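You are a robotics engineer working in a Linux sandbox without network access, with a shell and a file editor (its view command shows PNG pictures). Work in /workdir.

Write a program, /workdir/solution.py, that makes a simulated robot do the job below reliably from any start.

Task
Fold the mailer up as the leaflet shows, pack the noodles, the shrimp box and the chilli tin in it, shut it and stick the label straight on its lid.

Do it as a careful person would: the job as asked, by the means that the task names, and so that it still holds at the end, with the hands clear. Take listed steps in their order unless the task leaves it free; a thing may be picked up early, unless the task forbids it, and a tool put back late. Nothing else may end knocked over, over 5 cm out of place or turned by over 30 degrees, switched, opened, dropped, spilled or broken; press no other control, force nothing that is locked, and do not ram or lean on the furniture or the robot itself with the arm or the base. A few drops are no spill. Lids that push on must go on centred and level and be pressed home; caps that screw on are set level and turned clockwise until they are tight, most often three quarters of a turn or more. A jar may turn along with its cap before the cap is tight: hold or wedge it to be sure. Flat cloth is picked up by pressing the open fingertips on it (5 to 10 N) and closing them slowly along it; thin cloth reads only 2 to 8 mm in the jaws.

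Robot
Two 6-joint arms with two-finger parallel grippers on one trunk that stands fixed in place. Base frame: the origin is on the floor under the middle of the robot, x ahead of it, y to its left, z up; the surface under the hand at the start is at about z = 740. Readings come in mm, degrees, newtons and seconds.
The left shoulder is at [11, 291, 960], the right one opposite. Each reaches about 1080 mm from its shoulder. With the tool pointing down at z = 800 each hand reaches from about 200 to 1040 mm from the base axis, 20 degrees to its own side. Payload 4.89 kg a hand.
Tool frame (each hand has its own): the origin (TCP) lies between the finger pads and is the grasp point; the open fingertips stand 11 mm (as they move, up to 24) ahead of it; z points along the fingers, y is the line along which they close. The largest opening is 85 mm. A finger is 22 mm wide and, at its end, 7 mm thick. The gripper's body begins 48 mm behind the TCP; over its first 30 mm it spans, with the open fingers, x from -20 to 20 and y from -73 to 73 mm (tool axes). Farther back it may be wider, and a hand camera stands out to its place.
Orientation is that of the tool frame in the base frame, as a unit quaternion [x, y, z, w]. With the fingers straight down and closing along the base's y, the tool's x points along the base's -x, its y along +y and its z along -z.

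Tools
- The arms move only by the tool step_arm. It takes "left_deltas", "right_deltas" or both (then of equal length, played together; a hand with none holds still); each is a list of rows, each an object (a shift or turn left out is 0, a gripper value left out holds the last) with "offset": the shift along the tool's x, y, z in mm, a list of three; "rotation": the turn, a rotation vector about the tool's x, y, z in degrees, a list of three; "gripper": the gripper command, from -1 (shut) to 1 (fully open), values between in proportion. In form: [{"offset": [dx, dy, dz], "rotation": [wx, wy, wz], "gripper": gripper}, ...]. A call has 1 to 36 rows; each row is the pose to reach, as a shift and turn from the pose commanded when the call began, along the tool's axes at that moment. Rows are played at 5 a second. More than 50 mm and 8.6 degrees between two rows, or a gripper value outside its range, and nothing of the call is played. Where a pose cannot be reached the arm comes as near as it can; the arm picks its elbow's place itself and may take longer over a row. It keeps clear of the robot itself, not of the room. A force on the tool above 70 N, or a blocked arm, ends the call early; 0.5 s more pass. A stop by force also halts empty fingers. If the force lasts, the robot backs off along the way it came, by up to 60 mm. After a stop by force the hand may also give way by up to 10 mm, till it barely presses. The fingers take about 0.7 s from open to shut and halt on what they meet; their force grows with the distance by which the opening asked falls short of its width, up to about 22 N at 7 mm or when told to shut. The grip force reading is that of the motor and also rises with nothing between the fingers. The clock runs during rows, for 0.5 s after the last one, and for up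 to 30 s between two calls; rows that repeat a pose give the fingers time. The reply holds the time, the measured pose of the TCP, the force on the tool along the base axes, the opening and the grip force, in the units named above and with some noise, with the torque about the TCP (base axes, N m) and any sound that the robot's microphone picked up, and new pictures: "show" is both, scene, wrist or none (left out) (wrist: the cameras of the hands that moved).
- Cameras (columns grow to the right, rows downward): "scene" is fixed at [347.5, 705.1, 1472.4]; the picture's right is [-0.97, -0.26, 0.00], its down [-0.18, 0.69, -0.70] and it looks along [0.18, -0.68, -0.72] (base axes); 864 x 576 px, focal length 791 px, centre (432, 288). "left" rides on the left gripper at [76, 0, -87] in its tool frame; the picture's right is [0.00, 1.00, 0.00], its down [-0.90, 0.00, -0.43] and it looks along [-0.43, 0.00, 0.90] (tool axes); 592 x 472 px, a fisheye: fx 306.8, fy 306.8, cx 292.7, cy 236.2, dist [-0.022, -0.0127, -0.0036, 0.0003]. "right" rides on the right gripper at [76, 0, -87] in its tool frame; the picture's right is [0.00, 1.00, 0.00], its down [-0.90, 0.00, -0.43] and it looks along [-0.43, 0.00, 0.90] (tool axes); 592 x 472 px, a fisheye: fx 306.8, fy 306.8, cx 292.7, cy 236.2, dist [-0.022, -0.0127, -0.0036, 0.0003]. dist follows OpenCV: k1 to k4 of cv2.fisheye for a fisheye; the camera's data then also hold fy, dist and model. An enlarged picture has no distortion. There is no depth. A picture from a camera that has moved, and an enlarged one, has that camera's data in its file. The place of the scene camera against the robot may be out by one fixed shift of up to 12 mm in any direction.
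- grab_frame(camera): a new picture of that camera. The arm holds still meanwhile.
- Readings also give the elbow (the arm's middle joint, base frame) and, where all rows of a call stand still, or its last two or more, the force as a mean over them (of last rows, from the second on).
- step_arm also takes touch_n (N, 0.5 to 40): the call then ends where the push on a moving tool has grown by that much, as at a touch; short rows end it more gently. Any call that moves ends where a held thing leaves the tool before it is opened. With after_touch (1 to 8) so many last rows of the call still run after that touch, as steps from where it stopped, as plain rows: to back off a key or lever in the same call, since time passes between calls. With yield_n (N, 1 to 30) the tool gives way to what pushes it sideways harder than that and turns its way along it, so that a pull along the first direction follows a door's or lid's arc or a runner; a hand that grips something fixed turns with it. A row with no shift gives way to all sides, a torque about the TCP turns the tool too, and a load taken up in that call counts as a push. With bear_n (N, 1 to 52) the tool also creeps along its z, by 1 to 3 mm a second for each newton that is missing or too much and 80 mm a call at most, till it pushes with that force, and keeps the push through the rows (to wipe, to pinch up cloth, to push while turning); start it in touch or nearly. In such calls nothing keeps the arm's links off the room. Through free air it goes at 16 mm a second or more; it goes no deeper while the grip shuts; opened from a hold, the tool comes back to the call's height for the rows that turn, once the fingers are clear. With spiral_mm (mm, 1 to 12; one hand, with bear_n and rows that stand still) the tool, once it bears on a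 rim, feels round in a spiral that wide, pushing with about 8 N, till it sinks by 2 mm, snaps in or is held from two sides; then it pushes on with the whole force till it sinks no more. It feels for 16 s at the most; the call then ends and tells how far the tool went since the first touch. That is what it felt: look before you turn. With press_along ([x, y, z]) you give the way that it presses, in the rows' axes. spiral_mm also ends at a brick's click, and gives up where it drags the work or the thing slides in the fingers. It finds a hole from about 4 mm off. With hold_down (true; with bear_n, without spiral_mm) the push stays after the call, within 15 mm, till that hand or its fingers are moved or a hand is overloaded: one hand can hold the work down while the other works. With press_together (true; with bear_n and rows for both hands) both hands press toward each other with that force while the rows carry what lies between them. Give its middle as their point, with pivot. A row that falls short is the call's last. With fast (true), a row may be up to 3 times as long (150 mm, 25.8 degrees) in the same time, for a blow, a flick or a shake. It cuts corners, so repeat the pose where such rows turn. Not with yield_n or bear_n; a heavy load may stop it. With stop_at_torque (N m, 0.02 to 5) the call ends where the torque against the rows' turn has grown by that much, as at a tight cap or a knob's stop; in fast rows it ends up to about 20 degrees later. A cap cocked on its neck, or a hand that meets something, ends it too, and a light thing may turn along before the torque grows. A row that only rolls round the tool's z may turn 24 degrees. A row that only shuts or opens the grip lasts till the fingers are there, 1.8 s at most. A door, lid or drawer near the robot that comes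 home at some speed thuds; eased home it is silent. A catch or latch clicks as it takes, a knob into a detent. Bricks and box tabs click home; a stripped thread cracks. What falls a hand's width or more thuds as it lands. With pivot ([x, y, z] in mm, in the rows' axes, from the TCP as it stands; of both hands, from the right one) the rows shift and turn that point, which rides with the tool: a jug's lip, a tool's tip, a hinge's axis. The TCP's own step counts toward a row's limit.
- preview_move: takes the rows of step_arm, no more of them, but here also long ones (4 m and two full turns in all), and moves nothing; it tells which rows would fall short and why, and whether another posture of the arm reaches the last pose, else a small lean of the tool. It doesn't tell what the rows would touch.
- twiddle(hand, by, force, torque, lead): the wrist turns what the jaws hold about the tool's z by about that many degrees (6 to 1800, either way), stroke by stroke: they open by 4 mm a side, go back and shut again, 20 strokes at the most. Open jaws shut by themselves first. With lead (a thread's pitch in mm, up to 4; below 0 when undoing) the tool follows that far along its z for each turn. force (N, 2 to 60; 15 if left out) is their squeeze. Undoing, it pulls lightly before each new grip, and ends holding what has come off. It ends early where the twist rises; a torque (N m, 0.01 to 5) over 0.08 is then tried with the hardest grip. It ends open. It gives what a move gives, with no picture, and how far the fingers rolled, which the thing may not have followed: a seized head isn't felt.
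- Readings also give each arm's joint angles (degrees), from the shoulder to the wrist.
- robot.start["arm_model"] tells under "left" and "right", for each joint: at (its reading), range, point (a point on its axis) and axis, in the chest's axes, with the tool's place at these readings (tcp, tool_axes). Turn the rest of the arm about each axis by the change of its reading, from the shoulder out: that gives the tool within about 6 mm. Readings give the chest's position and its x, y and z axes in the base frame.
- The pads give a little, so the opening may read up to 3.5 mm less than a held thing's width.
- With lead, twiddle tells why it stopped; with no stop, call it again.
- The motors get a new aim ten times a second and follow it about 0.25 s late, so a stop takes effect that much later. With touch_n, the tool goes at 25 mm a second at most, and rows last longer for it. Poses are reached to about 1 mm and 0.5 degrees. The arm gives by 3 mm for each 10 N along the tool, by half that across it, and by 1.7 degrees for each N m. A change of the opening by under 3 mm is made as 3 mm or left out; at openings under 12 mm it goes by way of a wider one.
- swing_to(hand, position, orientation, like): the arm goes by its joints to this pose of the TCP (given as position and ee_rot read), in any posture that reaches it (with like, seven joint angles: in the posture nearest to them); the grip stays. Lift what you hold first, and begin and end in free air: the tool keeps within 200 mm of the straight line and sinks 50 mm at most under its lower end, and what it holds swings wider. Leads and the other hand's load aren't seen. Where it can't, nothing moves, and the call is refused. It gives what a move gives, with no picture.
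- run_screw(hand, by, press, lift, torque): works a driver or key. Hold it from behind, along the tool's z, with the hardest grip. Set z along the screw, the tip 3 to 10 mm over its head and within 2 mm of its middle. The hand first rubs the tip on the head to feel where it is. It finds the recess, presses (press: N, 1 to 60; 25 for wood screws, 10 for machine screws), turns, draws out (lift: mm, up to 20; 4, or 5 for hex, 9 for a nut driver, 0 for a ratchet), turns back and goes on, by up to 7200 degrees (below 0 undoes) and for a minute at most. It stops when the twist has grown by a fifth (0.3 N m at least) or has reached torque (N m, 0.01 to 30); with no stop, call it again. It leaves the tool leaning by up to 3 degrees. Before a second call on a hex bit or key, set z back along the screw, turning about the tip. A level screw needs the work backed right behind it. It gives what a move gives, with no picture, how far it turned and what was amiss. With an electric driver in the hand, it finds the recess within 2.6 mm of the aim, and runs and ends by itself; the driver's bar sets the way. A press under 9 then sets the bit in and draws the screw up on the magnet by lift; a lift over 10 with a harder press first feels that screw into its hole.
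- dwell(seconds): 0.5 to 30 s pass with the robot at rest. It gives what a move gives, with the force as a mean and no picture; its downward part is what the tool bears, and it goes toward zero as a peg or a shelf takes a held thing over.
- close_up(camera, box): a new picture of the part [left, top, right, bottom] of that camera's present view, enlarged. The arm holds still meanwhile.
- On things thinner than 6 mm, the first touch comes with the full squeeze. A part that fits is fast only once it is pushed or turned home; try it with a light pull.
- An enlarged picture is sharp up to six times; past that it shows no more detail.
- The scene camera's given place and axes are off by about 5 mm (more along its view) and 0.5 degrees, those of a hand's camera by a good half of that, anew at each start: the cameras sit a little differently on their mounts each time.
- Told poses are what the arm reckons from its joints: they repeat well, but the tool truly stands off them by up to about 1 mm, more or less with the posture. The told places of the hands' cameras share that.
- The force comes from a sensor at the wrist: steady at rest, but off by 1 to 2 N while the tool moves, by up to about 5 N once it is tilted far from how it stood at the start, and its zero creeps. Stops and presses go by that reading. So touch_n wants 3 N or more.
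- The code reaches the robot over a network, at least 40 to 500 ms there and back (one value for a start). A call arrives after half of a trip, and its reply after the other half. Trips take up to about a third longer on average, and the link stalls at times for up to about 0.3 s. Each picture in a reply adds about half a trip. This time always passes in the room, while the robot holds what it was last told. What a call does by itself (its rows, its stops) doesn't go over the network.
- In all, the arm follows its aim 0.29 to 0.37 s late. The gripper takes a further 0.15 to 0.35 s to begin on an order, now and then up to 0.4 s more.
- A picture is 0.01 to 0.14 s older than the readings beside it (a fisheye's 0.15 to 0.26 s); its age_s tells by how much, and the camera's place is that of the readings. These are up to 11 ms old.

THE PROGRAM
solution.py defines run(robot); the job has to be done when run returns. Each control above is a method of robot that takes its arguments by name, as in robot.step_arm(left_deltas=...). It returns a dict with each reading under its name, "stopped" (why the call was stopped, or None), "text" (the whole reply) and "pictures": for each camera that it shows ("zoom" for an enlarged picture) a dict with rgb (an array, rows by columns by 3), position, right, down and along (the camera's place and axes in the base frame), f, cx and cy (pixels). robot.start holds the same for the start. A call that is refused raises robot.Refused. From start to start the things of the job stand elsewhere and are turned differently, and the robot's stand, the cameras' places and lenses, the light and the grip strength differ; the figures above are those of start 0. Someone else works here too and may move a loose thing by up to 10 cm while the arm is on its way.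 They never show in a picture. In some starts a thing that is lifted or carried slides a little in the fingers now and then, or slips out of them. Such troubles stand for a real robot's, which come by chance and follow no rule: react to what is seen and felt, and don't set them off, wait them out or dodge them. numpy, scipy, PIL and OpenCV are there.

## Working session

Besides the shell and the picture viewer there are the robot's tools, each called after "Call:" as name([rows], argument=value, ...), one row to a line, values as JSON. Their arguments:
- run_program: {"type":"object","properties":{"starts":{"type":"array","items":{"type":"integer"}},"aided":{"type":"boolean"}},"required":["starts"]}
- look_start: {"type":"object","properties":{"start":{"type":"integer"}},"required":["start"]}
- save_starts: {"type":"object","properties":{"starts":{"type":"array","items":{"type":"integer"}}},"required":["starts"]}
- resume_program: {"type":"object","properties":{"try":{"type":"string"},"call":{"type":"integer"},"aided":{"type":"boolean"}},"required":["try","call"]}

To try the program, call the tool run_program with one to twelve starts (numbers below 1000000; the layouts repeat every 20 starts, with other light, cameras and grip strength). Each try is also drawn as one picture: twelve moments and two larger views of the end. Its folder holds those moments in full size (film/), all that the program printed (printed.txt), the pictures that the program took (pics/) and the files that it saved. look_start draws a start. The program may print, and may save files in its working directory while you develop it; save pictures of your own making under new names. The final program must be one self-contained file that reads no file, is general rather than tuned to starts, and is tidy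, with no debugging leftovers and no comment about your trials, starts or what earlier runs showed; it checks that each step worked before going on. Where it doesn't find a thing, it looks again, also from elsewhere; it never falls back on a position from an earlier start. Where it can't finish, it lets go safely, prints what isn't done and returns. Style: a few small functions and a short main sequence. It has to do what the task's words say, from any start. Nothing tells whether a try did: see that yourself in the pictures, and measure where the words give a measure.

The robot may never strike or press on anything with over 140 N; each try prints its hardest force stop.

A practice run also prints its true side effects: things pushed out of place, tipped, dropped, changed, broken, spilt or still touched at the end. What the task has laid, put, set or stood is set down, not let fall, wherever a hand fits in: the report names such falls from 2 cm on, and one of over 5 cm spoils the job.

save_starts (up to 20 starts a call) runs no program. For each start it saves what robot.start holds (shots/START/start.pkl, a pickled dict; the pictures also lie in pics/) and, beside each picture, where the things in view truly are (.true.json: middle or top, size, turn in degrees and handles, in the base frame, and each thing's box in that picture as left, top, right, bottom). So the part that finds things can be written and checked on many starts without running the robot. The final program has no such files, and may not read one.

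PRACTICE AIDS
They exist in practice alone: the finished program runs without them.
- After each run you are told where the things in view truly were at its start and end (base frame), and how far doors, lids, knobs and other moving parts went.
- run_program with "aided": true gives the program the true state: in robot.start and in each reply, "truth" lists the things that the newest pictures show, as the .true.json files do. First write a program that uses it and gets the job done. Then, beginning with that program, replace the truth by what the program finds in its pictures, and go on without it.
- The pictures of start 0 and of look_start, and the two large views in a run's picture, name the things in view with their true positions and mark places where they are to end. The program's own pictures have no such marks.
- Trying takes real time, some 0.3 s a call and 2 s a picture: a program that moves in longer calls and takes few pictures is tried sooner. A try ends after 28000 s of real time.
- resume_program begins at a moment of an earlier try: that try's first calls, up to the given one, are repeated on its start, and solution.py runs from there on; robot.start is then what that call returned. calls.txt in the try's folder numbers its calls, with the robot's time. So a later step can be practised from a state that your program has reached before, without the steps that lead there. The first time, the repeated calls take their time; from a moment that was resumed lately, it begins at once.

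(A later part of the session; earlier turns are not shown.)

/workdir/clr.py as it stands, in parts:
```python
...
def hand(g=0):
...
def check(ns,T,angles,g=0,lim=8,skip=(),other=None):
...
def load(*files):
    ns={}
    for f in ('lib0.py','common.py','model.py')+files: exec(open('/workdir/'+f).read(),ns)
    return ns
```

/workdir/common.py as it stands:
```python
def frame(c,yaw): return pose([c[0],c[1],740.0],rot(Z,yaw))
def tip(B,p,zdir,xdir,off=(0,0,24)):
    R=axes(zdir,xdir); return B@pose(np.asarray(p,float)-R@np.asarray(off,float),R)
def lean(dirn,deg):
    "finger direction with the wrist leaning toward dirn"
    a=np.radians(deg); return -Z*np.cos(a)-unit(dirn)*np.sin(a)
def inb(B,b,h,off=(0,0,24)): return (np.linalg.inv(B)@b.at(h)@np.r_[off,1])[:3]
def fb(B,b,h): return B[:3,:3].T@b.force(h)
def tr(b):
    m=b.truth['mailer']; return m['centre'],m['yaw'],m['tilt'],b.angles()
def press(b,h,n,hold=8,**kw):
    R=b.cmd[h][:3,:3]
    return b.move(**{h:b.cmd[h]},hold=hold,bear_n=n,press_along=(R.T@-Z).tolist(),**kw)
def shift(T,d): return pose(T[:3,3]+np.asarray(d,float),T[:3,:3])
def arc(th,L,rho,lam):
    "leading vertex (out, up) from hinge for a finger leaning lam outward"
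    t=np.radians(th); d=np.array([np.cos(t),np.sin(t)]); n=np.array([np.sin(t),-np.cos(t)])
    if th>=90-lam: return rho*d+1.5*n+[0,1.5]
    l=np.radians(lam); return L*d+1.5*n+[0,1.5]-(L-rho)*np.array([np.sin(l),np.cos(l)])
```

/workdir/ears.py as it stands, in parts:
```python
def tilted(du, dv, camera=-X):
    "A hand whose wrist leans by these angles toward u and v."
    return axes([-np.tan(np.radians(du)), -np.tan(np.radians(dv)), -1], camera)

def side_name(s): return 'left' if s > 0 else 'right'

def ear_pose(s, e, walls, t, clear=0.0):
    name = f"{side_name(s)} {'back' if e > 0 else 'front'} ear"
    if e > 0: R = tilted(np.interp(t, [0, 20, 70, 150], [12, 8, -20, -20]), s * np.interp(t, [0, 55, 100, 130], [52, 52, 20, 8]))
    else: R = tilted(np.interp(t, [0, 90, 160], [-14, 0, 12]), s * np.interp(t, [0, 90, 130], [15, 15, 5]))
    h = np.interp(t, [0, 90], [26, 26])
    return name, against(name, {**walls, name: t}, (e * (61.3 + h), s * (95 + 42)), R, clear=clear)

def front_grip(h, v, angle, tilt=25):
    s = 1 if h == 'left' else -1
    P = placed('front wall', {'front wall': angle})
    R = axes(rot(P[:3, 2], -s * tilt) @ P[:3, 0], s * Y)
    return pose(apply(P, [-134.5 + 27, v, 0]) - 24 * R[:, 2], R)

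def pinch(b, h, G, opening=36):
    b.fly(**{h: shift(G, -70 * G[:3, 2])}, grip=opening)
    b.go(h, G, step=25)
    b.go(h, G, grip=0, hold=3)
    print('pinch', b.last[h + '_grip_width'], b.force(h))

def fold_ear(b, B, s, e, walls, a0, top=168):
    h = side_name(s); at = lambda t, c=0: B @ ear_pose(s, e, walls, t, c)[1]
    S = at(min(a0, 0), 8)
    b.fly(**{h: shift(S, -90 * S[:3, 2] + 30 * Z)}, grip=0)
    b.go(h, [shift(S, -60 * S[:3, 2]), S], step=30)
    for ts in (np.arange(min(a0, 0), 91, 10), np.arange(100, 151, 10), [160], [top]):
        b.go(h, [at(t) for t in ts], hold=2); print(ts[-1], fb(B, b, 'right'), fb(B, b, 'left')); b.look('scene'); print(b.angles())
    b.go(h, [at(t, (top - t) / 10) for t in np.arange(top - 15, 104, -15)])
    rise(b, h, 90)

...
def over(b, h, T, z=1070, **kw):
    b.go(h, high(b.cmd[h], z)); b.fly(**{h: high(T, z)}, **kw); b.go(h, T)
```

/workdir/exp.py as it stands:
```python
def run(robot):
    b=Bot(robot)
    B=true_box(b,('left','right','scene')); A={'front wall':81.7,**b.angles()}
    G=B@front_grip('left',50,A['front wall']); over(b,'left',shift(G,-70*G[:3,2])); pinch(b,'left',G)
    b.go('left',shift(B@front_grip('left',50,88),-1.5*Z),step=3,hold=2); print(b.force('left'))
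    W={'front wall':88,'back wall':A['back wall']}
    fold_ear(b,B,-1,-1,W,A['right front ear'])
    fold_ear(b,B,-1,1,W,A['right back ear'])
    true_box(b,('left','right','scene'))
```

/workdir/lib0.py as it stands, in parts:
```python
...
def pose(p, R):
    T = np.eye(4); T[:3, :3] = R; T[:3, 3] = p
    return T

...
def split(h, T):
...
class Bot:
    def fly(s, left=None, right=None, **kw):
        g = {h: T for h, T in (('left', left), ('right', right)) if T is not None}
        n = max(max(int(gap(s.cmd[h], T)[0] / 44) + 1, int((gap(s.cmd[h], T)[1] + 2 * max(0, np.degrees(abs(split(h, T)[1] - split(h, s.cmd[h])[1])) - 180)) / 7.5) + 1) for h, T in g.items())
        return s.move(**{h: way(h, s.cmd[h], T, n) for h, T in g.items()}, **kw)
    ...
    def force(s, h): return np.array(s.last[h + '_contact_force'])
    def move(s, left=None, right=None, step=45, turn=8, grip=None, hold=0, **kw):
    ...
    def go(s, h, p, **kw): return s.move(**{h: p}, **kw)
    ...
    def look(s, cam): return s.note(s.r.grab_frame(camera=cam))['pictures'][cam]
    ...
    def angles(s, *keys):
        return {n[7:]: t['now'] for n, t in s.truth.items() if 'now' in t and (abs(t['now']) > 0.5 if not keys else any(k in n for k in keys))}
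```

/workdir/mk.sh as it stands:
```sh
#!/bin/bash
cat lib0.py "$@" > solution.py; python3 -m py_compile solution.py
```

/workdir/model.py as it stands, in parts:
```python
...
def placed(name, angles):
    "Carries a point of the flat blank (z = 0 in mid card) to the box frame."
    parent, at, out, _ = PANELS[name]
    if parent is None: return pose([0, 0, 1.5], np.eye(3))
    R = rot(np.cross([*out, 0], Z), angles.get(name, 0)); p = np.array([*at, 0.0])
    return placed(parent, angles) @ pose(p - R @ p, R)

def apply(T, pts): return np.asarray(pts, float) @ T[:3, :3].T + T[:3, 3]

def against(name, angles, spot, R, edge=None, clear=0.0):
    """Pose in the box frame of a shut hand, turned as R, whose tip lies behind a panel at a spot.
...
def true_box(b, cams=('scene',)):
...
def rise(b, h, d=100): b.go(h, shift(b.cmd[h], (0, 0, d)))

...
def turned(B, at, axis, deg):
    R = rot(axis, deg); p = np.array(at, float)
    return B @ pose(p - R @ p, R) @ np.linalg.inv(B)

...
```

```bash
cd /workdir && cat > side.py <<'E'
def side_angles(s, a, phi):
    n = side_name(s)
    return {n + ' outer wall': a, n + ' wall top': phi / 2, n + ' inner wall': phi / 2}

def side_pose(s, a, phi, tilt=0, clear=0.0):
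    "The shut hand under the side panel while the box is tipped back by tilt."
    T = turned(np.eye(4), (61.3, 0, 0), Y, tilt)
    R = tilted(0, s * np.interp(a + phi, [0, 60, 90, 170, 250], [42, 42, 30, 0, -20]))
    u = np.interp(a, [15, 80], [-36, -10]); w = np.interp(a + phi, [0, 60, 170, 250], [228, 230, 230, 222])
    return T @ against(side_name(s) + ' inner wall', side_angles(s, a, phi), (u, s * w), T[:3, :3].T @ R, (u, s * 251), clear)
E
python3 - <<'E'
import clr, numpy as np
ns=clr.load('ears.py','side.py'); globals().update(ns)
W={'front wall':88,'back wall':80,'right front ear':92,'right back ear':92}
G=front_grip('left',50,88)
for a,phi,tilt in [(0,0,30),(7,0,20),(14,0,10),(21,0,0),(35,0,0),(50,0,0),(70,0,0),(90,0,0)]+[(90,p,0) for p in range(15,181,15)]:
    T=side_pose(-1,a,phi,tilt); Ti=turned(np.eye(4),(61.3,0,0),Y,-tilt)
    c=clr.check(ns,Ti@T,{**W,**side_angles(-1,a,phi)},skip=['right inner wall'],other=(G,3),lim=10)
    print(a,phi,tilt,apply(T,[0,0,24]),{k:int(apply(T,P)[:,2].min()) for k,P in clr.hand(0).items() if k in('tip','link')},c.replace('right ',''))
E
```

```text
0 0 30 [ -36.  -244.3   26. ] {'tip': 21, 'link': 41} tip/floor:-35 link/floor:-22 link/inner wall:8 cam/floor:-19
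7 0 20 [ -32.6 -244.3   26.4] {'tip': 22, 'link': 42} tip/floor:-15 link/floor:1 link/inner wall:9
14 0 10 [ -32.5 -241.4   28.2] {'tip': 23, 'link': 43} tip/floor:5
21 0 0 [ -33.6 -235.8   29.9] {'tip': 25, 'link': 45} 
35 0 0 [ -28.  -218.9   63.3] {'tip': 58, 'link': 78} 
50 0 0 [ -22.  -193.2   93.4] {'tip': 89, 'link': 109} 
70 0 0 [ -14.  -153.8  121.5] {'tip': 117, 'link': 140} 
90 0 0 [ -10.  -107.   133.3] {'tip': 130, 'link': 158} 
90 15 0 [-10.  -90.4 133.2] {'tip': 130, 'link': 161} 
90 30 0 [-10.  -75.5 129. ] {'tip': 126, 'link': 159} 
90 45 0 [-10.  -62.5 121.1] {'tip': 119, 'link': 153} 
90 60 0 [-10.  -51.9 110. ] {'tip': 109, 'link': 144} 
90 75 0 [-10.  -44.8  96.4] {'tip': 96, 'link': 132} 
90 90 0 [-10.  -42.6  81.3] {'tip': 81, 'link': 117} link/OTHER:27
90 105 0 [-10.  -44.5  68.5] {'tip': 67, 'link': 103} link/OTHER:25
90 120 0 [-10.  -49.   57.5] {'tip': 56, 'link': 91} link/OTHER:28
90 135 0 [-10.  -55.6  48.1] {'tip': 46, 'link': 80} 
90 150 0 [-10.  -64.   40.6] {'tip': 38, 'link': 71} body/OTHER:22
90 165 0 [-10.  -72.5  35.3] {'tip': 33, 'link': 65} tip/front ear:9 body/OTHER:19
90 180 0 [-10.  -80.3  30.9] {'tip': 28, 'link': 60} tip/front ear:1 tip/back ear:8 tip/outer wall:7 link/front ear:9 link/outer wall:10 link/wall top:5 link/inner wall:5 body/OTHER:23
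```

```bash
cd /workdir && sed -i 's/\[228, 230, 230, 222\]/[220, 226, 230, 222]/' side.py && cat >> side.py <<'E'

def fold_side(b, B, s, grip):
    h, g = side_name(s), side_name(-s)
    tipped = lambda t: B @ turned(np.eye(4), (61.3, 0, 0), Y, t) @ grip
    at = lambda *a: B @ side_pose(s, *a)
    S = at(0, 0, 30, 5)
    b.fly(**{h: shift(S, -45 * S[:3, 2] + 60 * Z)}, grip=0)
    b.go(g, [tipped(t) for t in range(0, 31, 5)])
    b.go(h, [shift(S, -45 * S[:3, 2]), S], step=25)
    show = lambda t: (b.look('scene'), print(t, fb(B, b, 'right'), fb(B, b, 'left'), {k: v for k, v in b.angles().items() if 'wall' in k or h in k}))
    show('under')
    k = np.linspace(0, 1, 9)[1:]
    b.move(**{g: [shift(tipped(30 * (1 - x)), -1.5 * x * Z) for x in k], h: [at(21 * x, 0, 30 * (1 - x)) for x in k]}, hold=2); show('down')
    b.go(h, [at(a, 0) for a in np.linspace(21, 90, 12)], hold=2); show(90)
    for p0, p1 in ((0, 45), (45, 90), (90, 135), (135, 160), (160, 170), (170, 180)):
        b.go(h, [at(90, p) for p in np.linspace(p0, p1, 5)[1:]], hold=2); show(p1)
        print([l for l in b.last['text'].split('\n') if 'sound' in l.lower() or 'click' in l])
E
cat > exp.py <<'E'
def run(robot):
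    b=Bot(robot)
    B=true_box(b,('left','right','scene')); A={'front wall':81.7,**b.angles()}
    G=B@front_grip('left',60,A['front wall'],30); over(b,'left',shift(G,-70*G[:3,2])); pinch(b,'left',G)
    g=front_grip('left',60,88,30)
    b.go('left',shift(B@g,-1.5*Z),step=3,hold=2); print(b.force('left'))
    W={'front wall':88,'back wall':A['back wall']}
    fold_ear(b,B,-1,1,W,A['right back ear'])
    fold_ear(b,B,-1,-1,W,A['right front ear'])
    fold_side(b,B,-1,g)
E
python3 - <<'E'
s=open('/workdir/ears.py').read()
a=s.index("    for ts in (np.arange(min(a0"); z=s.index("    b.go(h, [at(t, (top - t)")
s=s[:a]+"    b.go(h, [at(t) for t in np.linspace(min(a0, 0), top, 19)], hold=2); print(fb(B, b, 'right'), fb(B, b, 'left')); b.look('scene'); print(b.angles())\n"+s[z:]
s=s.replace("    h = np.interp(t, [0, 90], [26, 26])\n","    h = 26; walls = {**walls, 'back wall': walls['back wall'] - np.interp(t, [90, 160], [0, 6])}\n")
open('/workdir/ears.py','w').write(s)
E
./mk.sh common.py model.py ears.py side.py exp.py
```

```text
(no output)
```

Call:
resume_program(try="017_start0", call=69, aided=true)

```text
start 0: the program ran to its end; ended at 215 s after 43 calls; force stops 0; side effects: kit box front is still touched; kit box right inner is still touched; picture: runs/021_start0/film.png
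truly, at the start (base frame, mm): mailer middle [443.0, -2.0, 741.0], turned -93.0 degrees; noodles middle [568.0, -365.0, 758.0], turned -83.0 degrees; mailer inside top [447.0, -2.0, 743.0], turned -93.0 degrees; shrimp box middle [480.0, -368.0, 758.0], turned -88.0 degrees; chilli tin middle [393.0, -381.0, 758.0], turned -85.0 degrees; label middle [519.0, 289.0, 815.0], turned -57.0 degrees; mailer left lid wing middle [644.0, 101.0, 741.0], turned to 0.0 degrees (shut 90.0, open 0.0); mailer lid middle [637.0, -14.0, 741.0], turned to -0.0 degrees (shut 90.0, open 0.0); mailer tuck flap middle [730.0, -19.0, 741.0], turned to -0.0 degrees (shut 90.0, open 0.0); mailer left back ear middle [547.0, 115.0, 741.0], turned to 0.0 degrees (shut 90.0, open 0.0); mailer back wall middle [541.0, -8.0, 741.0], turned to -0.0 degrees (shut 90.0, open 0.0); mailer right lid wing middle [630.0, -128.0, 741.0], turned to 0.0 degrees (shut 90.0, open 0.0); goods board middle [480.0, -373.0, 745.0], turned -85.0 degrees; mailer right back ear middle [532.0, -130.0, 741.0], turned to 0.0 degrees (shut 90.0, open 0.0); mailer left outer wall middle [451.0, 133.0, 741.0], turned to 0.0 degrees (shut 90.0, open 0.0); mailer left wall top middle [453.0, 172.0, 741.0], turned to 0.0 degrees (shut 90.0, open 0.0)
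truly, at the end (base frame, mm): mailer middle [408.0, -11.0, 741.0], turned -92.0 degrees; noodles middle [568.0, -365.0, 758.0], turned -83.0 degrees; mailer inside top [412.0, -11.0, 743.0], turned -92.0 degrees; shrimp box middle [480.0, -368.0, 758.0], turned -88.0 degrees; chilli tin middle [393.0, -381.0, 758.0], turned -85.0 degrees; label middle [519.0, 289.0, 815.0], turned -57.0 degrees; mailer right inner wall middle [406.0, -79.0, 799.0], turned to 107.8 degrees (shut 90.0, open 0.0); mailer right wall top middle [405.0, -108.0, 818.0], turned to 20.0 degrees (shut 90.0, open 0.0); mailer left front ear middle [341.0, 113.0, 776.0], turned to -17.2 degrees (shut 90.0, open 0.0); mailer right outer wall middle [405.0, -109.0, 778.0], turned to 89.7 degrees (shut 90.0, open 0.0); mailer right front ear middle [369.0, -104.0, 778.0], turned to 89.5 degrees (shut 90.0, open 0.0); mailer right back ear middle [455.0, -108.0, 785.0], turned to 89.3 degrees (shut 90.0, open 0.0); mailer front wall middle [345.0, -8.0, 778.0], turned to 86.6 degrees (shut 90.0, open 0.0); mailer back wall middle [484.0, -13.0, 775.0], turned to 66.6 degrees (shut 90.0, open 0.0); mailer left outer wall middle [413.0, 124.0, 742.0], turned to 0.1 degrees (shut 90.0, open 0.0); mailer left wall top middle [414.0, 164.0, 742.0], turned to 0.2 degrees (shut 90.0, open 0.0)
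truly, parts that move: mailer left lid wing turns from 90 (shut) to 0 (open) degrees: 0 at the start, 0 to 0.2 on the way, 0.2 at the end; mailer lid turns from 90 (shut) to 0 (open) degrees: -0 at the start, -0 to 1 on the way, 0.4 at the end; mailer tuck flap turns from 90 (shut) to 0 (open) degrees: -0 at the start, -0 to 0.6 on the way, 0.6 at the end; mailer left back ear turns from 90 (shut) to 0 (open) degrees: 0 at the start, -5.1 to 0 on the way, -3.8 at the end; mailer back wall turns from 90 (shut) to 0 (open) degrees: -0 at the start, -0 to 80.7 on the way, 66.6 at the end; mailer right lid wing turns from 90 (shut) to 0 (open) degrees: 0 at the start, 0 to 0 on the way, 0 at the end; mailer right back ear turns from 90 (shut) to 0 (open) degrees: 0 at the start, -5.1 to 159.9 on the way, 89.3 at the end; mailer left outer wall turns from 90 (shut) to 0 (open) degrees: 0 at the start, 0 to 0.3 on the way, 0.1 at the end
box [407.3  -3.9] -1.8 tilt 0 {'lid': 1.0, 'tuck flap': 0.6, 'right back ear': -5.1, 'back wall': 80.7, 'right front ear': -17.2}
pinch 3.2 [-1.1  0.5 -0.4]
[-1.9 -1.   3.4]
[-1.  -1.   0.2] [-1.9  1.5  2.9]
{'lid': 1.0, 'tuck flap': 0.6, 'right back ear': 159.9, 'back wall': 66.4, 'right front ear': -17.2, 'left front ear': -17.2, 'front wall': 88.0, 'left back ear': -5.1}
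[ 0.9 -0.2  0.3] [-1.6  2.1  2.8]
{'lid': 0.9, 'tuck flap': 0.6, 'right back ear': 85.9, 'back wall': 66.4, 'right front ear': 165.0, 'left front ear': -17.2, 'front wall': 87.9, 'left back ear': -5.0}
under [-0.9 -0.2  0.8] [-1.3 -0.6  0.2] {'right back ear': 85.9, 'back wall': 66.3, 'right front ear': 88.4, 'front wall': 88.7}
down [-1.2 -1.5  0.3] [-0.1  1.2  5.4] {'right inner wall': 7.5, 'right wall top': 8.2, 'right back ear': 85.9, 'back wall': 66.5, 'right outer wall': 12.9, 'right front ear': 88.4, 'front wall': 87.7}
90 [-1.1 -0.8  0.5] [-0.1  1.2  5.2] {'right inner wall': 6.5, 'right wall top': 7.0, 'right back ear': 86.4, 'back wall': 66.5, 'right outer wall': 83.2, 'right front ear': 88.9, 'front wall': 87.7}
45 [-1. -2.  1.] [0.2 0.9 4.7] {'right inner wall': 13.8, 'right wall top': 26.9, 'right back ear': 93.0, 'back wall': 66.5, 'right outer wall': 90.4, 'right front ear': 90.1, 'front wall': 87.7}
[]
90 [-0.4 -0.4  2.7] [-0.4  1.1  5. ] {'right inner wall': 34.2, 'right wall top': 52.3, 'right back ear': 98.0, 'back wall': 66.4, 'right outer wall': 90.3, 'right front ear': 90.0, 'front wall': 87.7}
[]
135 [-2.4  2.5 17.3] [-0.3  0.7  4.4] {'right inner wall': 98.3, 'right wall top': 25.1, 'right back ear': 89.1, 'back wall': 66.2, 'right outer wall': 89.0, 'right front ear': 89.5, 'front wall': 87.7}
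[]
160 [-5.5 25.1 37.9] [ 1.1 -8.4  3.3] {'right inner wall': 105.3, 'right wall top': 20.2, 'right back ear': 89.2, 'back wall': 66.3, 'right outer wall': 89.3, 'right front ear': 89.5, 'front wall': 87.1}
[]
170 [-6.  33.3 47.1] [  2.3 -11.6   2.3] {'right inner wall': 106.2, 'right wall top': 19.6, 'right back ear': 89.1, 'back wall': 66.4, 'right outer wall': 89.4, 'right front ear': 89.5, 'front wall': 86.8}
[]
180 [-7.2 34.7 50.7] [  3.6 -15.4   1.7] {'right inner wall': 108.0, 'right wall top': 19.7, 'right back ear': 89.3, 'back wall': 66.6, 'right outer wall': 89.7, 'right front ear': 89.5, 'front wall': 86.6}
[]
```

```bash
cd /workdir && cat >> side.py <<'E'

def nudge_lid(b, B, s, a0, top=93):
    h = side_name(s); R = tilted(10, s * 50)
    at = lambda t, v=138: B @ against(h + ' lid wing', {'back wall': t}, (205, s * v), R)
    b.fly(**{h: at(top, 200)}); b.go(h, [at(a0 - 6, 200), at(a0 - 6)])
    b.go(h, [at(t) for t in np.linspace(a0, top, 6)], hold=2); b.look('scene'); print(fb(B, b, h), b.angles())
    b.go(h, [at(top - 8), at(top - 16), at(top - 16, 200)], step=15); b.look('scene'); print(b.angles())
E
grep -n "step_arm\|grab" runs/021_start0/calls.txt | sed -n 70,100p | tr '\n' ';'
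cat > exp.py <<'E'
def run(robot):
    b=Bot(robot)
    B=frame((407.3,-3.9),-1.8)
    g=front_grip('left',60,88,30)
    b.go('right',shift(b.cmd['right'],(0,-100,40)))
    nudge_lid(b,B,-1,66)
    fold_side(b,B,-1,g)
E
./mk.sh common.py model.py ears.py side.py exp.py
```

```text
70:70 135.0 s grab_frame;71:71 135.4 s grab_frame;72:72 135.8 s grab_frame;73:73 137.8 s step_arm;74:74 146.0 s step_arm;75:75 149.4 s step_arm;76:76 151.3 s step_arm;77:77 153.0 s step_arm;78:78 155.3 s step_arm;79:79 157.6 s step_arm;80:80 159.5 s step_arm;81:81 163.0 s step_arm;82:82 164.7 s step_arm;83:83 170.0 s step_arm;84:84 170.3 s grab_frame;85:85 172.2 s step_arm;86:86 173.4 s step_arm;87:87 175.1 s step_arm;88:88 176.8 s step_arm;89:89 181.9 s step_arm;90:90 182.2 s grab_frame;91:91 184.0 s step_arm;92:92 185.3 s step_arm;93:93 187.2 s step_arm;94:94 190.3 s step_arm;95:95 192.2 s step_arm;96:96 192.5 s grab_frame;97:97 195.5 s step_arm;98:98 195.8 s grab_frame;99:99 199.6 s step_arm;100:100 199.9 s grab_frame;
```

Call:
resume_program(try="021_start0", call=92, aided=true)

```text
start 0: the program ran to its end; ended at 227 s after 27 calls; force stops 0; side effects: kit box front is still touched; kit box right inner is still touched; picture: runs/022_start0/film.png
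truly, at the start (base frame, mm): mailer middle [443.0, -2.0, 741.0], turned -93.0 degrees; noodles middle [568.0, -365.0, 758.0], turned -83.0 degrees; mailer inside top [447.0, -2.0, 743.0], turned -93.0 degrees; shrimp box middle [480.0, -368.0, 758.0], turned -88.0 degrees; chilli tin middle [393.0, -381.0, 758.0], turned -85.0 degrees; label middle [519.0, 289.0, 815.0], turned -57.0 degrees; mailer left lid wing middle [644.0, 101.0, 741.0], turned to 0.0 degrees (shut 90.0, open 0.0); mailer lid middle [637.0, -14.0, 741.0], turned to -0.0 degrees (shut 90.0, open 0.0); mailer tuck flap middle [730.0, -19.0, 741.0], turned to -0.0 degrees (shut 90.0, open 0.0); mailer left back ear middle [547.0, 115.0, 741.0], turned to 0.0 degrees (shut 90.0, open 0.0); mailer back wall middle [541.0, -8.0, 741.0], turned to -0.0 degrees (shut 90.0, open 0.0); mailer right lid wing middle [630.0, -128.0, 741.0], turned to 0.0 degrees (shut 90.0, open 0.0); goods board middle [480.0, -373.0, 745.0], turned -85.0 degrees; mailer right back ear middle [532.0, -130.0, 741.0], turned to 0.0 degrees (shut 90.0, open 0.0); mailer left outer wall middle [451.0, 133.0, 741.0], turned to 0.0 degrees (shut 90.0, open 0.0); mailer left wall top middle [453.0, 172.0, 741.0], turned to 0.0 degrees (shut 90.0, open 0.0)
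truly, at the end (base frame, mm): mailer middle [409.0, -11.0, 741.0], turned -92.0 degrees; noodles middle [568.0, -365.0, 758.0], turned -83.0 degrees; mailer inside top [413.0, -11.0, 743.0], turned -92.0 degrees; shrimp box middle [480.0, -368.0, 758.0], turned -88.0 degrees; chilli tin middle [393.0, -381.0, 758.0], turned -85.0 degrees; label middle [519.0, 289.0, 815.0], turned -57.0 degrees; mailer right inner wall middle [406.0, -80.0, 797.0], turned to 108.5 degrees (shut 90.0, open 0.0); mailer right wall top middle [405.0, -108.0, 818.0], turned to 22.6 degrees (shut 90.0, open 0.0); mailer left front ear middle [342.0, 113.0, 776.0], turned to -17.2 degrees (shut 90.0, open 0.0); mailer right outer wall middle [405.0, -109.0, 778.0], turned to 89.6 degrees (shut 90.0, open 0.0); mailer right front ear middle [369.0, -104.0, 778.0], turned to 89.5 degrees (shut 90.0, open 0.0); mailer right back ear middle [453.0, -108.0, 784.0], turned to 89.3 degrees (shut 90.0, open 0.0); mailer front wall middle [345.0, -8.0, 778.0], turned to 86.3 degrees (shut 90.0, open 0.0); mailer back wall middle [483.0, -14.0, 776.0], turned to 69.2 degrees (shut 90.0, open 0.0); mailer left outer wall middle [414.0, 124.0, 741.0], turned to -0.0 degrees (shut 90.0, open 0.0); mailer left wall top middle [416.0, 164.0, 742.0], turned to 0.3 degrees (shut 90.0, open 0.0)
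truly, parts that move: mailer left lid wing turns from 90 (shut) to 0 (open) degrees: 0 at the start, 0 to 0.2 on the way, 0.2 at the end; mailer lid turns from 90 (shut) to 0 (open) degrees: -0 at the start, -0 to 1 on the way, 0.3 at the end; mailer tuck flap turns from 90 (shut) to 0 (open) degrees: -0 at the start, -0 to 0.6 on the way, 0.6 at the end; mailer left back ear turns from 90 (shut) to 0 (open) degrees: 0 at the start, -5.1 to 0 on the way, -4.3 at the end; mailer back wall turns from 90 (shut) to 0 (open) degrees: -0 at the start, -0 to 91.6 on the way, 69.2 at the end; mailer right lid wing turns from 90 (shut) to 0 (open) degrees: 0 at the start, 0 to 1.2 on the way, 1.2 at the end; mailer right back ear turns from 90 (shut) to 0 (open) degrees: 0 at the start, -5.1 to 159.9 on the way, 89.3 at the end; mailer left outer wall turns from 90 (shut) to 0 (open) degrees: 0 at the start, 0 to 0.3 on the way, -0 at the end
[-1.2  0.1  1. ] {'left front ear': -17.2, 'front wall': 88.1, 'right front ear': 88.5, 'right back ear': 85.9, 'right lid wing': 1.2, 'left back ear': -5.0, 'back wall': 91.6, 'lid': 0.8}
{'left front ear': -17.2, 'front wall': 88.0, 'right front ear': 88.5, 'right back ear': 85.9, 'right lid wing': 1.2, 'left back ear': -5.0, 'back wall': 80.8, 'lid': 0.8}
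under [-0.9 -0.3  0.8] [-2.3  0.   0.6] {'front wall': 89.2, 'right front ear': 88.4, 'right back ear': 85.9, 'right lid wing': 1.2, 'back wall': 69.0}
down [-1.3 -1.3 -0.1] [-1.2 -0.7  8.9] {'front wall': 87.7, 'right front ear': 88.4, 'right back ear': 85.9, 'right lid wing': 1.2, 'right outer wall': 12.8, 'right wall top': 8.1, 'back wall': 68.4, 'right inner wall': 7.4}
90 [-0.8 -1.1  0.4] [-1.  -1.2  7.7] {'front wall': 87.7, 'right front ear': 88.8, 'right back ear': 86.6, 'right lid wing': 1.2, 'right outer wall': 83.0, 'right wall top': 7.1, 'back wall': 68.4, 'right inner wall': 6.5}
45 [-1.  -1.7  1. ] [-1.   0.5  8.3] {'front wall': 87.7, 'right front ear': 90.1, 'right back ear': 93.0, 'right lid wing': 1.2, 'right outer wall': 90.3, 'right wall top': 27.3, 'back wall': 68.4, 'right inner wall': 13.8}
[]
90 [-0.   0.1  2.4] [-1.4  0.7  8.6] {'front wall': 87.7, 'right front ear': 89.9, 'right back ear': 97.9, 'right lid wing': 1.2, 'right outer wall': 90.3, 'right wall top': 51.8, 'back wall': 68.4, 'right inner wall': 36.5}
[]
135 [-1.3  2.4 18. ] [-1.1 -0.1  7.6] {'front wall': 87.6, 'right front ear': 89.5, 'right back ear': 90.2, 'right lid wing': 1.2, 'right outer wall': 89.6, 'right wall top': 24.8, 'back wall': 68.2, 'right inner wall': 99.8}
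[]
160 [-5.6 25.6 37. ] [ 1.6 -8.1  5.4] {'front wall': 86.9, 'right front ear': 89.5, 'right back ear': 89.2, 'right lid wing': 1.2, 'right outer wall': 89.5, 'right wall top': 21.3, 'back wall': 68.5, 'right inner wall': 106.8}
[]
170 [-4.8 29.8 41.6] [  2.4 -12.9   4.8] {'front wall': 86.5, 'right front ear': 89.5, 'right back ear': 89.3, 'right lid wing': 1.2, 'right outer wall': 89.6, 'right wall top': 21.5, 'back wall': 68.8, 'right inner wall': 107.9}
[]
180 [-6.3 33.6 46.2] [  3.2 -15.4   2.8] {'front wall': 86.3, 'right front ear': 89.5, 'right back ear': 89.3, 'right lid wing': 1.2, 'right outer wall': 89.6, 'right wall top': 22.5, 'back wall': 69.1, 'right inner wall': 108.5}
[]
```

```bash
cd /workdir
python3 - <<'E'
s=open('/workdir/side.py').read()
s=s.replace("""    b.go(h, [at(a, 0) for a in np.linspace(21, 90, 12)], hold=2); show(90)
""","""    b.go(h, [at(a, 0) for a in np.linspace(21, 90, 12)] + [at(a, 0, 0, (90 - a) / 3) for a in np.linspace(80, 40, 5)]); show(90)
    b.go(h, shift(b.cmd[h], B[:3, :3] @ [0, s * 30, 0]))
    nudge_lid(b, B, s, 66)
    b.go(h, [at(40, 0, 0, 30)] + [at(a, 0) for a in np.linspace(45, 90, 8)])
""").replace("at(top, 200)","at(top, 230)").replace("at(a0 - 6, 200)","at(a0 - 6, 230)").replace("at(top - 16, 200)","at(top - 16, 240)")
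open('/workdir/side.py','w').write(s)
E
cat > exp.py <<'E'
def run(robot):
    b=Bot(robot)
    B=frame((407.3,-3.9),-1.8)
    g=front_grip('left',60,88,30)
    fold_side(b,B,-1,g)
E
./mk.sh common.py model.py ears.py side.py exp.py
```

```text
(no output)
```

Call:
resume_program(try="021_start0", call=92, aided=true)

```text
start 0: the program ran to its end; ended at 230 s after 28 calls; force stops 0; side effects: kit box front is still touched; kit box right inner is still touched; picture: runs/023_start0/film.png
truly, at the start (base frame, mm): mailer middle [443.0, -2.0, 741.0], turned -93.0 degrees; noodles middle [568.0, -365.0, 758.0], turned -83.0 degrees; mailer inside top [447.0, -2.0, 743.0], turned -93.0 degrees; shrimp box middle [480.0, -368.0, 758.0], turned -88.0 degrees; chilli tin middle [393.0, -381.0, 758.0], turned -85.0 degrees; label middle [519.0, 289.0, 815.0], turned -57.0 degrees; mailer left lid wing middle [644.0, 101.0, 741.0], turned to 0.0 degrees (shut 90.0, open 0.0); mailer lid middle [637.0, -14.0, 741.0], turned to -0.0 degrees (shut 90.0, open 0.0); mailer tuck flap middle [730.0, -19.0, 741.0], turned to -0.0 degrees (shut 90.0, open 0.0); mailer left back ear middle [547.0, 115.0, 741.0], turned to 0.0 degrees (shut 90.0, open 0.0); mailer back wall middle [541.0, -8.0, 741.0], turned to -0.0 degrees (shut 90.0, open 0.0); mailer right lid wing middle [630.0, -128.0, 741.0], turned to 0.0 degrees (shut 90.0, open 0.0); goods board middle [480.0, -373.0, 745.0], turned -85.0 degrees; mailer right back ear middle [532.0, -130.0, 741.0], turned to 0.0 degrees (shut 90.0, open 0.0); mailer left outer wall middle [451.0, 133.0, 741.0], turned to 0.0 degrees (shut 90.0, open 0.0); mailer left wall top middle [453.0, 172.0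, 741.0], turned to 0.0 degrees (shut 90.0, open 0.0)
truly, at the end (base frame, mm): mailer middle [408.0, -5.0, 741.0], turned -92.0 degrees; noodles middle [568.0, -365.0, 758.0], turned -83.0 degrees; mailer inside top [412.0, -5.0, 743.0], turned -92.0 degrees; shrimp box middle [480.0, -368.0, 758.0], turned -88.0 degrees; chilli tin middle [393.0, -381.0, 758.0], turned -85.0 degrees; label middle [519.0, 289.0, 815.0], turned -57.0 degrees; mailer right inner wall middle [405.0, -93.0, 781.0], turned to 103.5 degrees (shut 90.0, open 0.0); mailer right outer wall middle [405.0, -103.0, 778.0], turned to 89.6 degrees (shut 90.0, open 0.0); mailer right wall top middle [405.0, -100.0, 816.0], turned to 71.1 degrees (shut 90.0, open 0.0); mailer right front ear middle [369.0, -98.0, 778.0], turned to 89.5 degrees (shut 90.0, open 0.0); mailer right back ear middle [443.0, -101.0, 780.0], turned to 89.7 degrees (shut 90.0, open 0.0); mailer left front ear middle [341.0, 119.0, 776.0], turned to -17.2 degrees (shut 90.0, open 0.0); mailer front wall middle [345.0, -2.0, 778.0], turned to 87.5 degrees (shut 90.0, open 0.0); mailer back wall middle [474.0, -7.0, 778.0], turned to 82.4 degrees (shut 90.0, open 0.0); mailer left outer wall middle [413.0, 130.0, 742.0], turned to 0.2 degrees (shut 90.0, open 0.0); mailer right lid wing middle [481.0, -122.0, 874.0], turned to 1.5 degrees (shut 90.0, open 0.0)
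truly, parts that move: mailer left lid wing turns from 90 (shut) to 0 (open) degrees: 0 at the start, 0 to 0.2 on the way, 0.2 at the end; mailer lid turns from 90 (shut) to 0 (open) degrees: -0 at the start, -0 to 1.3 on the way, 1.3 at the end; mailer tuck flap turns from 90 (shut) to 0 (open) degrees: -0 at the start, -0 to -0 on the way, -0 at the end; mailer left back ear turns from 90 (shut) to 0 (open) degrees: 0 at the start, -5 to 0 on the way, -3.9 at the end; mailer back wall turns from 90 (shut) to 0 (open) degrees: -0 at the start, -0 to 82.4 on the way, 82.4 at the end; mailer right lid wing turns from 90 (shut) to 0 (open) degrees: 0 at the start, 0 to 3.6 on the way, 1.5 at the end; mailer right back ear turns from 90 (shut) to 0 (open) degrees: 0 at the start, 0 to 90.4 on the way, 89.7 at the end; mailer left outer wall turns from 90 (shut) to 0 (open) degrees: 0 at the start, 0 to 0.3 on the way, 0.2 at the end
under [-0.6 -0.2  1.1] [-1.9 -0.1  0.5] {'front wall': 89.2, 'right front ear': 88.4, 'right back ear': 85.9, 'back wall': 66.3}
down [-1.3 -1.6  0. ] [-0.9  1.2  8. ] {'front wall': 87.6, 'right front ear': 88.4, 'right back ear': 85.9, 'right outer wall': 12.9, 'right wall top': 8.0, 'back wall': 66.5, 'right inner wall': 7.4}
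90 [-0.5 -0.2  0.8] [-1.5  3.7  8.4] {'front wall': 87.6, 'right front ear': 88.5, 'right back ear': 85.9, 'right outer wall': 34.2, 'right wall top': 1.3, 'back wall': 66.5, 'right inner wall': 1.3}
[-1.2 -0.2  1. ] {'left front ear': -17.2, 'front wall': 88.0, 'right front ear': 88.5, 'right back ear': 85.9, 'right lid wing': 3.6, 'right outer wall': 34.2, 'left back ear': -3.9, 'right wall top': 1.3, 'back wall': 66.5, 'right inner wall': 1.3}
{'left front ear': -17.2, 'front wall': 87.6, 'right front ear': 88.5, 'right back ear': 85.9, 'right lid wing': 1.5, 'right outer wall': 34.2, 'left back ear': -3.9, 'right wall top': 1.3, 'back wall': 81.2, 'right inner wall': 1.3}
45 [ 0.4 -1.8  1. ] [-1.5  1.8  7.2] {'front wall': 87.6, 'right front ear': 90.0, 'right back ear': 90.1, 'right lid wing': 1.5, 'right outer wall': 90.3, 'right wall top': 28.5, 'back wall': 81.2, 'right inner wall': 13.5}
[]
90 [-0.2  0.1  2.1] [-1.2  1.3  7.1] {'front wall': 87.6, 'right front ear': 89.6, 'right back ear': 90.4, 'right lid wing': 1.5, 'right outer wall': 90.0, 'right wall top': 50.7, 'back wall': 81.3, 'right inner wall': 37.8}
[]
135 [-1.5  3.   1.8] [-1.   0.7  7. ] {'front wall': 87.6, 'right front ear': 89.4, 'right back ear': 89.1, 'right lid wing': 1.5, 'right outer wall': 88.0, 'right wall top': 73.8, 'back wall': 81.4, 'right inner wall': 58.0}
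[]
160 [-0.3  3.1  2. ] [-1.3  0.4  7.1] {'front wall': 87.5, 'right front ear': 89.4, 'right back ear': 89.3, 'right lid wing': 1.5, 'right outer wall': 88.8, 'right wall top': 71.2, 'back wall': 81.7, 'right inner wall': 84.7}
[]
170 [-1.2  2.8  2.4] [-1.  -0.   7.1] {'front wall': 87.5, 'right front ear': 89.5, 'right back ear': 89.4, 'right lid wing': 1.5, 'right outer wall': 89.1, 'right wall top': 70.9, 'back wall': 82.0, 'right inner wall': 94.9}
[]
180 [-1.9  4.2  1.4] [-0.8 -0.3  7.2] {'front wall': 87.5, 'right front ear': 89.5, 'right back ear': 89.7, 'right lid wing': 1.5, 'right outer wall': 89.6, 'right wall top': 71.1, 'back wall': 82.4, 'right inner wall': 103.5}
[]
```

```bash
cd /workdir && tail -3 runs/023_start0/calls.txt; cat > exp.py <<'E'
def run(robot):
    b=Bot(robot); s=-1; h='right'
    B=frame((407.3,-3.9),-1.8)
    at = lambda *a: B @ side_pose(s, *a)
    show = lambda t: (b.look('right'), b.look('scene'), print(t, fb(B, b, 'right'), fb(B, b, 'left'), {k: v for k, v in b.angles().items() if 'wall' in k or h in k}))
    print(b.last['text'])
    for c in (-2,-4,-6,-8):
        r=b.go(h, at(90,180,0,c), hold=2); print([l for l in r['text'].split('\n') if 'sound' in l.lower() or 'click' in l], r.get('sound')); show(c)
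    b.go(h,[at(90,p,0,3) for p in range(170,80,-10)]); rise(b,h,60); show('free')
E
./mk.sh common.py model.py ears.py side.py exp.py
```

```text
118 226.7 s grab_frame
119 229.0 s step_arm
120 229.3 s grab_frame
```

Call:
resume_program(try="023_start0", call=119, aided=true)

```text
start 0: the program ran to its end; ended at 243 s after 16 calls; force stops 0; side effects: kit box front is still touched; picture: runs/024_start0/film.png
truly, at the start (base frame, mm): mailer middle [443.0, -2.0, 741.0], turned -93.0 degrees; noodles middle [568.0, -365.0, 758.0], turned -83.0 degrees; mailer inside top [447.0, -2.0, 743.0], turned -93.0 degrees; shrimp box middle [480.0, -368.0, 758.0], turned -88.0 degrees; chilli tin middle [393.0, -381.0, 758.0], turned -85.0 degrees; label middle [519.0, 289.0, 815.0], turned -57.0 degrees; mailer left lid wing middle [644.0, 101.0, 741.0], turned to 0.0 degrees (shut 90.0, open 0.0); mailer lid middle [637.0, -14.0, 741.0], turned to -0.0 degrees (shut 90.0, open 0.0); mailer tuck flap middle [730.0, -19.0, 741.0], turned to -0.0 degrees (shut 90.0, open 0.0); mailer left back ear middle [547.0, 115.0, 741.0], turned to 0.0 degrees (shut 90.0, open 0.0); mailer back wall middle [541.0, -8.0, 741.0], turned to -0.0 degrees (shut 90.0, open 0.0); mailer right lid wing middle [630.0, -128.0, 741.0], turned to 0.0 degrees (shut 90.0, open 0.0); goods board middle [480.0, -373.0, 745.0], turned -85.0 degrees; mailer right back ear middle [532.0, -130.0, 741.0], turned to 0.0 degrees (shut 90.0, open 0.0); mailer left outer wall middle [451.0, 133.0, 741.0], turned to 0.0 degrees (shut 90.0, open 0.0); mailer left wall top middle [453.0, 172.0, 741.0], turned to 0.0 degrees (shut 90.0, open 0.0)
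truly, at the end (base frame, mm): mailer middle [408.0, -5.0, 742.0], turned -92.0 degrees; noodles middle [568.0, -365.0, 758.0], turned -83.0 degrees; mailer inside top [412.0, -5.0, 743.0], turned -92.0 degrees; shrimp box middle [480.0, -368.0, 758.0], turned -88.0 degrees; chilli tin middle [393.0, -381.0, 758.0], turned -85.0 degrees; label middle [519.0, 289.0, 815.0], turned -57.0 degrees; mailer left front ear middle [341.0, 119.0, 776.0], turned to -17.2 degrees (shut 90.0, open 0.0); mailer front wall middle [345.0, -3.0, 778.0], turned to 87.3 degrees (shut 90.0, open 0.0); mailer lid middle [489.0, -8.0, 873.0], turned to 1.2 degrees (shut 90.0, open 0.0); mailer left outer wall middle [413.0, 130.0, 742.0], turned to 0.2 degrees (shut 90.0, open 0.0); mailer right inner wall middle [404.0, -116.0, 820.0], turned to 65.7 degrees (shut 90.0, open 0.0); mailer right lid wing middle [484.0, -122.0, 873.0], turned to 1.5 degrees (shut 90.0, open 0.0); mailer tuck flap middle [501.0, -8.0, 965.0], turned to 0.6 degrees (shut 90.0, open 0.0); mailer left wall top middle [415.0, 170.0, 742.0], turned to 0.3 degrees (shut 90.0, open 0.0); mailer right front ear middle [369.0, -99.0, 778.0], turned to 88.5 degrees (shut 90.0, open 0.0); mailer left back ear middle [481.0, 115.0, 776.0], turned to -3.9 degrees (shut 90.0, open 0.0)
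truly, parts that move: mailer left lid wing turns from 90 (shut) to 0 (open) degrees: 0 at the start, 0 to 0.2 on the way, 0.2 at the end; mailer lid turns from 90 (shut) to 0 (open) degrees: -0 at the start, -0 to 1.3 on the way, 1.2 at the end; mailer tuck flap turns from 90 (shut) to 0 (open) degrees: -0 at the start, -0 to 0.6 on the way, 0.6 at the end; mailer left back ear turns from 90 (shut) to 0 (open) degrees: 0 at the start, -5 to 0 on the way, -3.9 at the end; mailer back wall turns from 90 (shut) to 0 (open) degrees: -0 at the start, -0 to 90.5 on the way, 81.2 at the end; mailer right lid wing turns from 90 (shut) to 0 (open) degrees: 0 at the start, 0 to 3.6 on the way, 1.5 at the end; mailer right back ear turns from 90 (shut) to 0 (open) degrees: 0 at the start, 0 to 90.4 on the way, 85.9 at the end; mailer left outer wall turns from 90 (shut) to 0 (open) degrees: 0 at the start, 0 to 0.3 on the way, 0.2 at the end
t: 229.0
left_position: [346.3, 69.7, 809.2]
left_ee_rot: [0.698, 0.667, -0.173, 0.196]
left_contact_force: [-0.8, -0.3, 7.2]
left_mean force: [-0.96, -0.48, 6.89]
left_torque: [-0.2, 0.01, -0.02]
left_grip_width: 2.8
left_grasp_force: 17.3
left_joint angles: [17.4, 15.3, 0.0, 145.8, 172.3, 61.7, -72.4]
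left_elbow: [165.1, 380.0, 1369.9]
right_position: [395.0, -75.3, 794.0]
right_ee_rot: [0.015, 0.985, -0.174, -0.005]
right_contact_force: [-1.8, 4.3, 1.4]
right_mean force: [-1.81, 4.61, 1.65]
right_torque: [0.09, -0.14, 0.03]
right_grip_width: 0.0
right_grasp_force: 17.5
right_joint angles: [37.4, 25.1, 0.0, 115.0, 126.9, 105.2, 40.9]
right_elbow: [199.0, -305.1, 1345.0]
right joints allow a turn about the tool's z of: [130.0, -210.0]
chest position: [-0.1, 0.2, 960.0]
chest axes: [[1.0, 0.0, 0.0001], [0.0, 1.0, -0.0001], [-0.0001, 0.0001, 1.0]]
[] None
-2 [-1.9  6.2  2.3] [-0.6 -1.3  6.8] {'right inner wall': 103.9, 'right outer wall': 89.6, 'right wall top': 70.9, 'right front ear': 89.5, 'right back ear': 89.6, 'front wall': 87.5, 'back wall': 82.5, 'right lid wing': 1.5}
[] None
-4 [-2.6  8.1 -0.7] [ 0.2 -6.9  6.6] {'right inner wall': 108.5, 'right outer wall': 89.8, 'right wall top': 69.4, 'right front ear': 89.6, 'right back ear': 89.8, 'front wall': 87.4, 'back wall': 82.6, 'right lid wing': 1.5}
[] None
-6 [-3.6  7.8  1.2] [ 0.2 -7.   6.6] {'right inner wall': 110.8, 'right outer wall': 90.0, 'right wall top': 69.2, 'right front ear': 89.6, 'right back ear': 89.6, 'front wall': 87.3, 'back wall': 82.8, 'right lid wing': 1.5}
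[] None
-8 [-2.7 11.5 -1.3] [ 0.5 -9.   7. ] {'right inner wall': 110.8, 'right outer wall': 90.0, 'right wall top': 69.2, 'right front ear': 89.6, 'right back ear': 89.6, 'front wall': 87.3, 'back wall': 82.9, 'right lid wing': 1.5}
free [-0.5  0.2 -0.1] [-0.6 -1.   7.5] {'right inner wall': 65.7, 'right outer wall': 51.0, 'right wall top': 39.6, 'right front ear': 88.5, 'right back ear': 85.9, 'front wall': 87.3, 'back wall': 81.2, 'right lid wing': 1.5}
```

```bash
cd /workdir && sed -n 99,110p runs/023_start0/calls.txt | tr '\n' ';'; cat >> side.py <<'E'

def roll_pose(s, a, phi, r=52, u=-5, clear=0.0):
    "The open hand, its inner finger behind the inner wall."
    R = tilted(0, s * np.interp(a + phi, [40, 90, 150], [25, 20, 0]))
    P = placed(side_name(s) + ' inner wall', side_angles(s, a, phi)); n = P[:3, 2]
    p = apply(P, [u, s * (178.3 + r), -1.5 - clear])
    corners = np.array([[0, -s * y, 11] for y in (42.5, 49.5)]) @ R.T
    return pose(p - corners[np.argmax(corners @ n)], R)
E
python3 - <<'E'
import clr, numpy as np
ns=clr.load('ears.py','side.py'); globals().update(ns)
W={'front wall':88,'back wall':80,'right front ear':92,'right back ear':92}
G=front_grip('left',60,88,30)
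for a,phi in [(35,0),(50,0),(70,0),(90,0)]+[(90,p) for p in range(15,141,15)]:
    T=roll_pose(-1,a,phi)
    c=clr.check(ns,T,{**W,**side_angles(-1,a,phi)},85,skip=['right inner wall'],other=(G,3),lim=10)
    print(a,phi,apply(T,[0,0,11]),c.replace('right ',''))
E
```

```text
99 199.6 s step_arm;100 199.9 s grab_frame;101 201.1 s step_arm;102 202.7 s step_arm;103 204.5 s step_arm;104 207.1 s step_arm;105 207.3 s grab_frame;106 210.6 s step_arm;107 210.8 s grab_frame;108 214.3 s step_arm;109 216.4 s step_arm;110 216.6 s grab_frame;35 0 [  -5.  -252.1   55.1] 
50 0 [  -5.  -229.5   81.6] 
70 0 [  -5.  -190.7  106.6] 
90 0 [  -5.  -146.2  116.7] 
90 15 [  -5.  -133.1  119.3] 
90 30 [  -5.  -120.4  118.5] 
90 45 [  -5.  -109.1  114.6] 
90 60 [ -5.  -99.9 108. ] 
90 75 [ -5.  -93.6  95.1] 
90 90 [ -5.  -83.8  81. ] 
90 105 [ -5.  -84.5  66.9] 
90 120 [ -5.  -88.9  53.4] 
90 135 [ -5.  -96.4  41.6] 
```

```bash
cd /workdir && cat > exp.py <<'E'
def run(robot):
    b=Bot(robot); s=-1; h='right'
    B=frame((407.3,-3.9),-1.8)
    at = lambda *a,**k: B @ roll_pose(s, *a,**k)
    def show(t):
        r=b.last['text']; snd=[l for l in r.split('\n') if 'sound' in l.lower() or 'click' in l]
        b.look('right'); b.look('scene'); print(t, snd, b.last['right_grip_width'], inb(B,b,h,(0,0,0)), fb(B, b, 'right'), fb(B, b, 'left'), {k.replace('right ',''): v for k, v in b.angles().items() if 'wall' in k or h in k})
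    b.go(h,shift(b.cmd[h],(0,-40,0))); b.fly(right=at(40,0,clear=30),grip=85)
    b.go(h,[at(a,0) for a in (40,55,70,80,90)]+[at(90,p) for p in range(15,91,15)],hold=2); show(90)
    b.go(h,[at(90,p) for p in range(105,136,15)],hold=2); show(135)
    C=B@pose([-5,s*94.7,52],tilted(0,0))
    b.go(h,C,hold=2); show('centre')
    b.go(h,C,grip=30,hold=3); show('30')
    b.go(h,C,grip=0,hold=3); show('shut')
    for d in (3,6,9,12):
        b.go(h,shift(C,-d*Z),hold=2); show(d)
    b.go(h,b.cmd[h],grip=85,hold=3); show('open')
E
./mk.sh common.py model.py ears.py side.py exp.py
```

```text
(no output)
```

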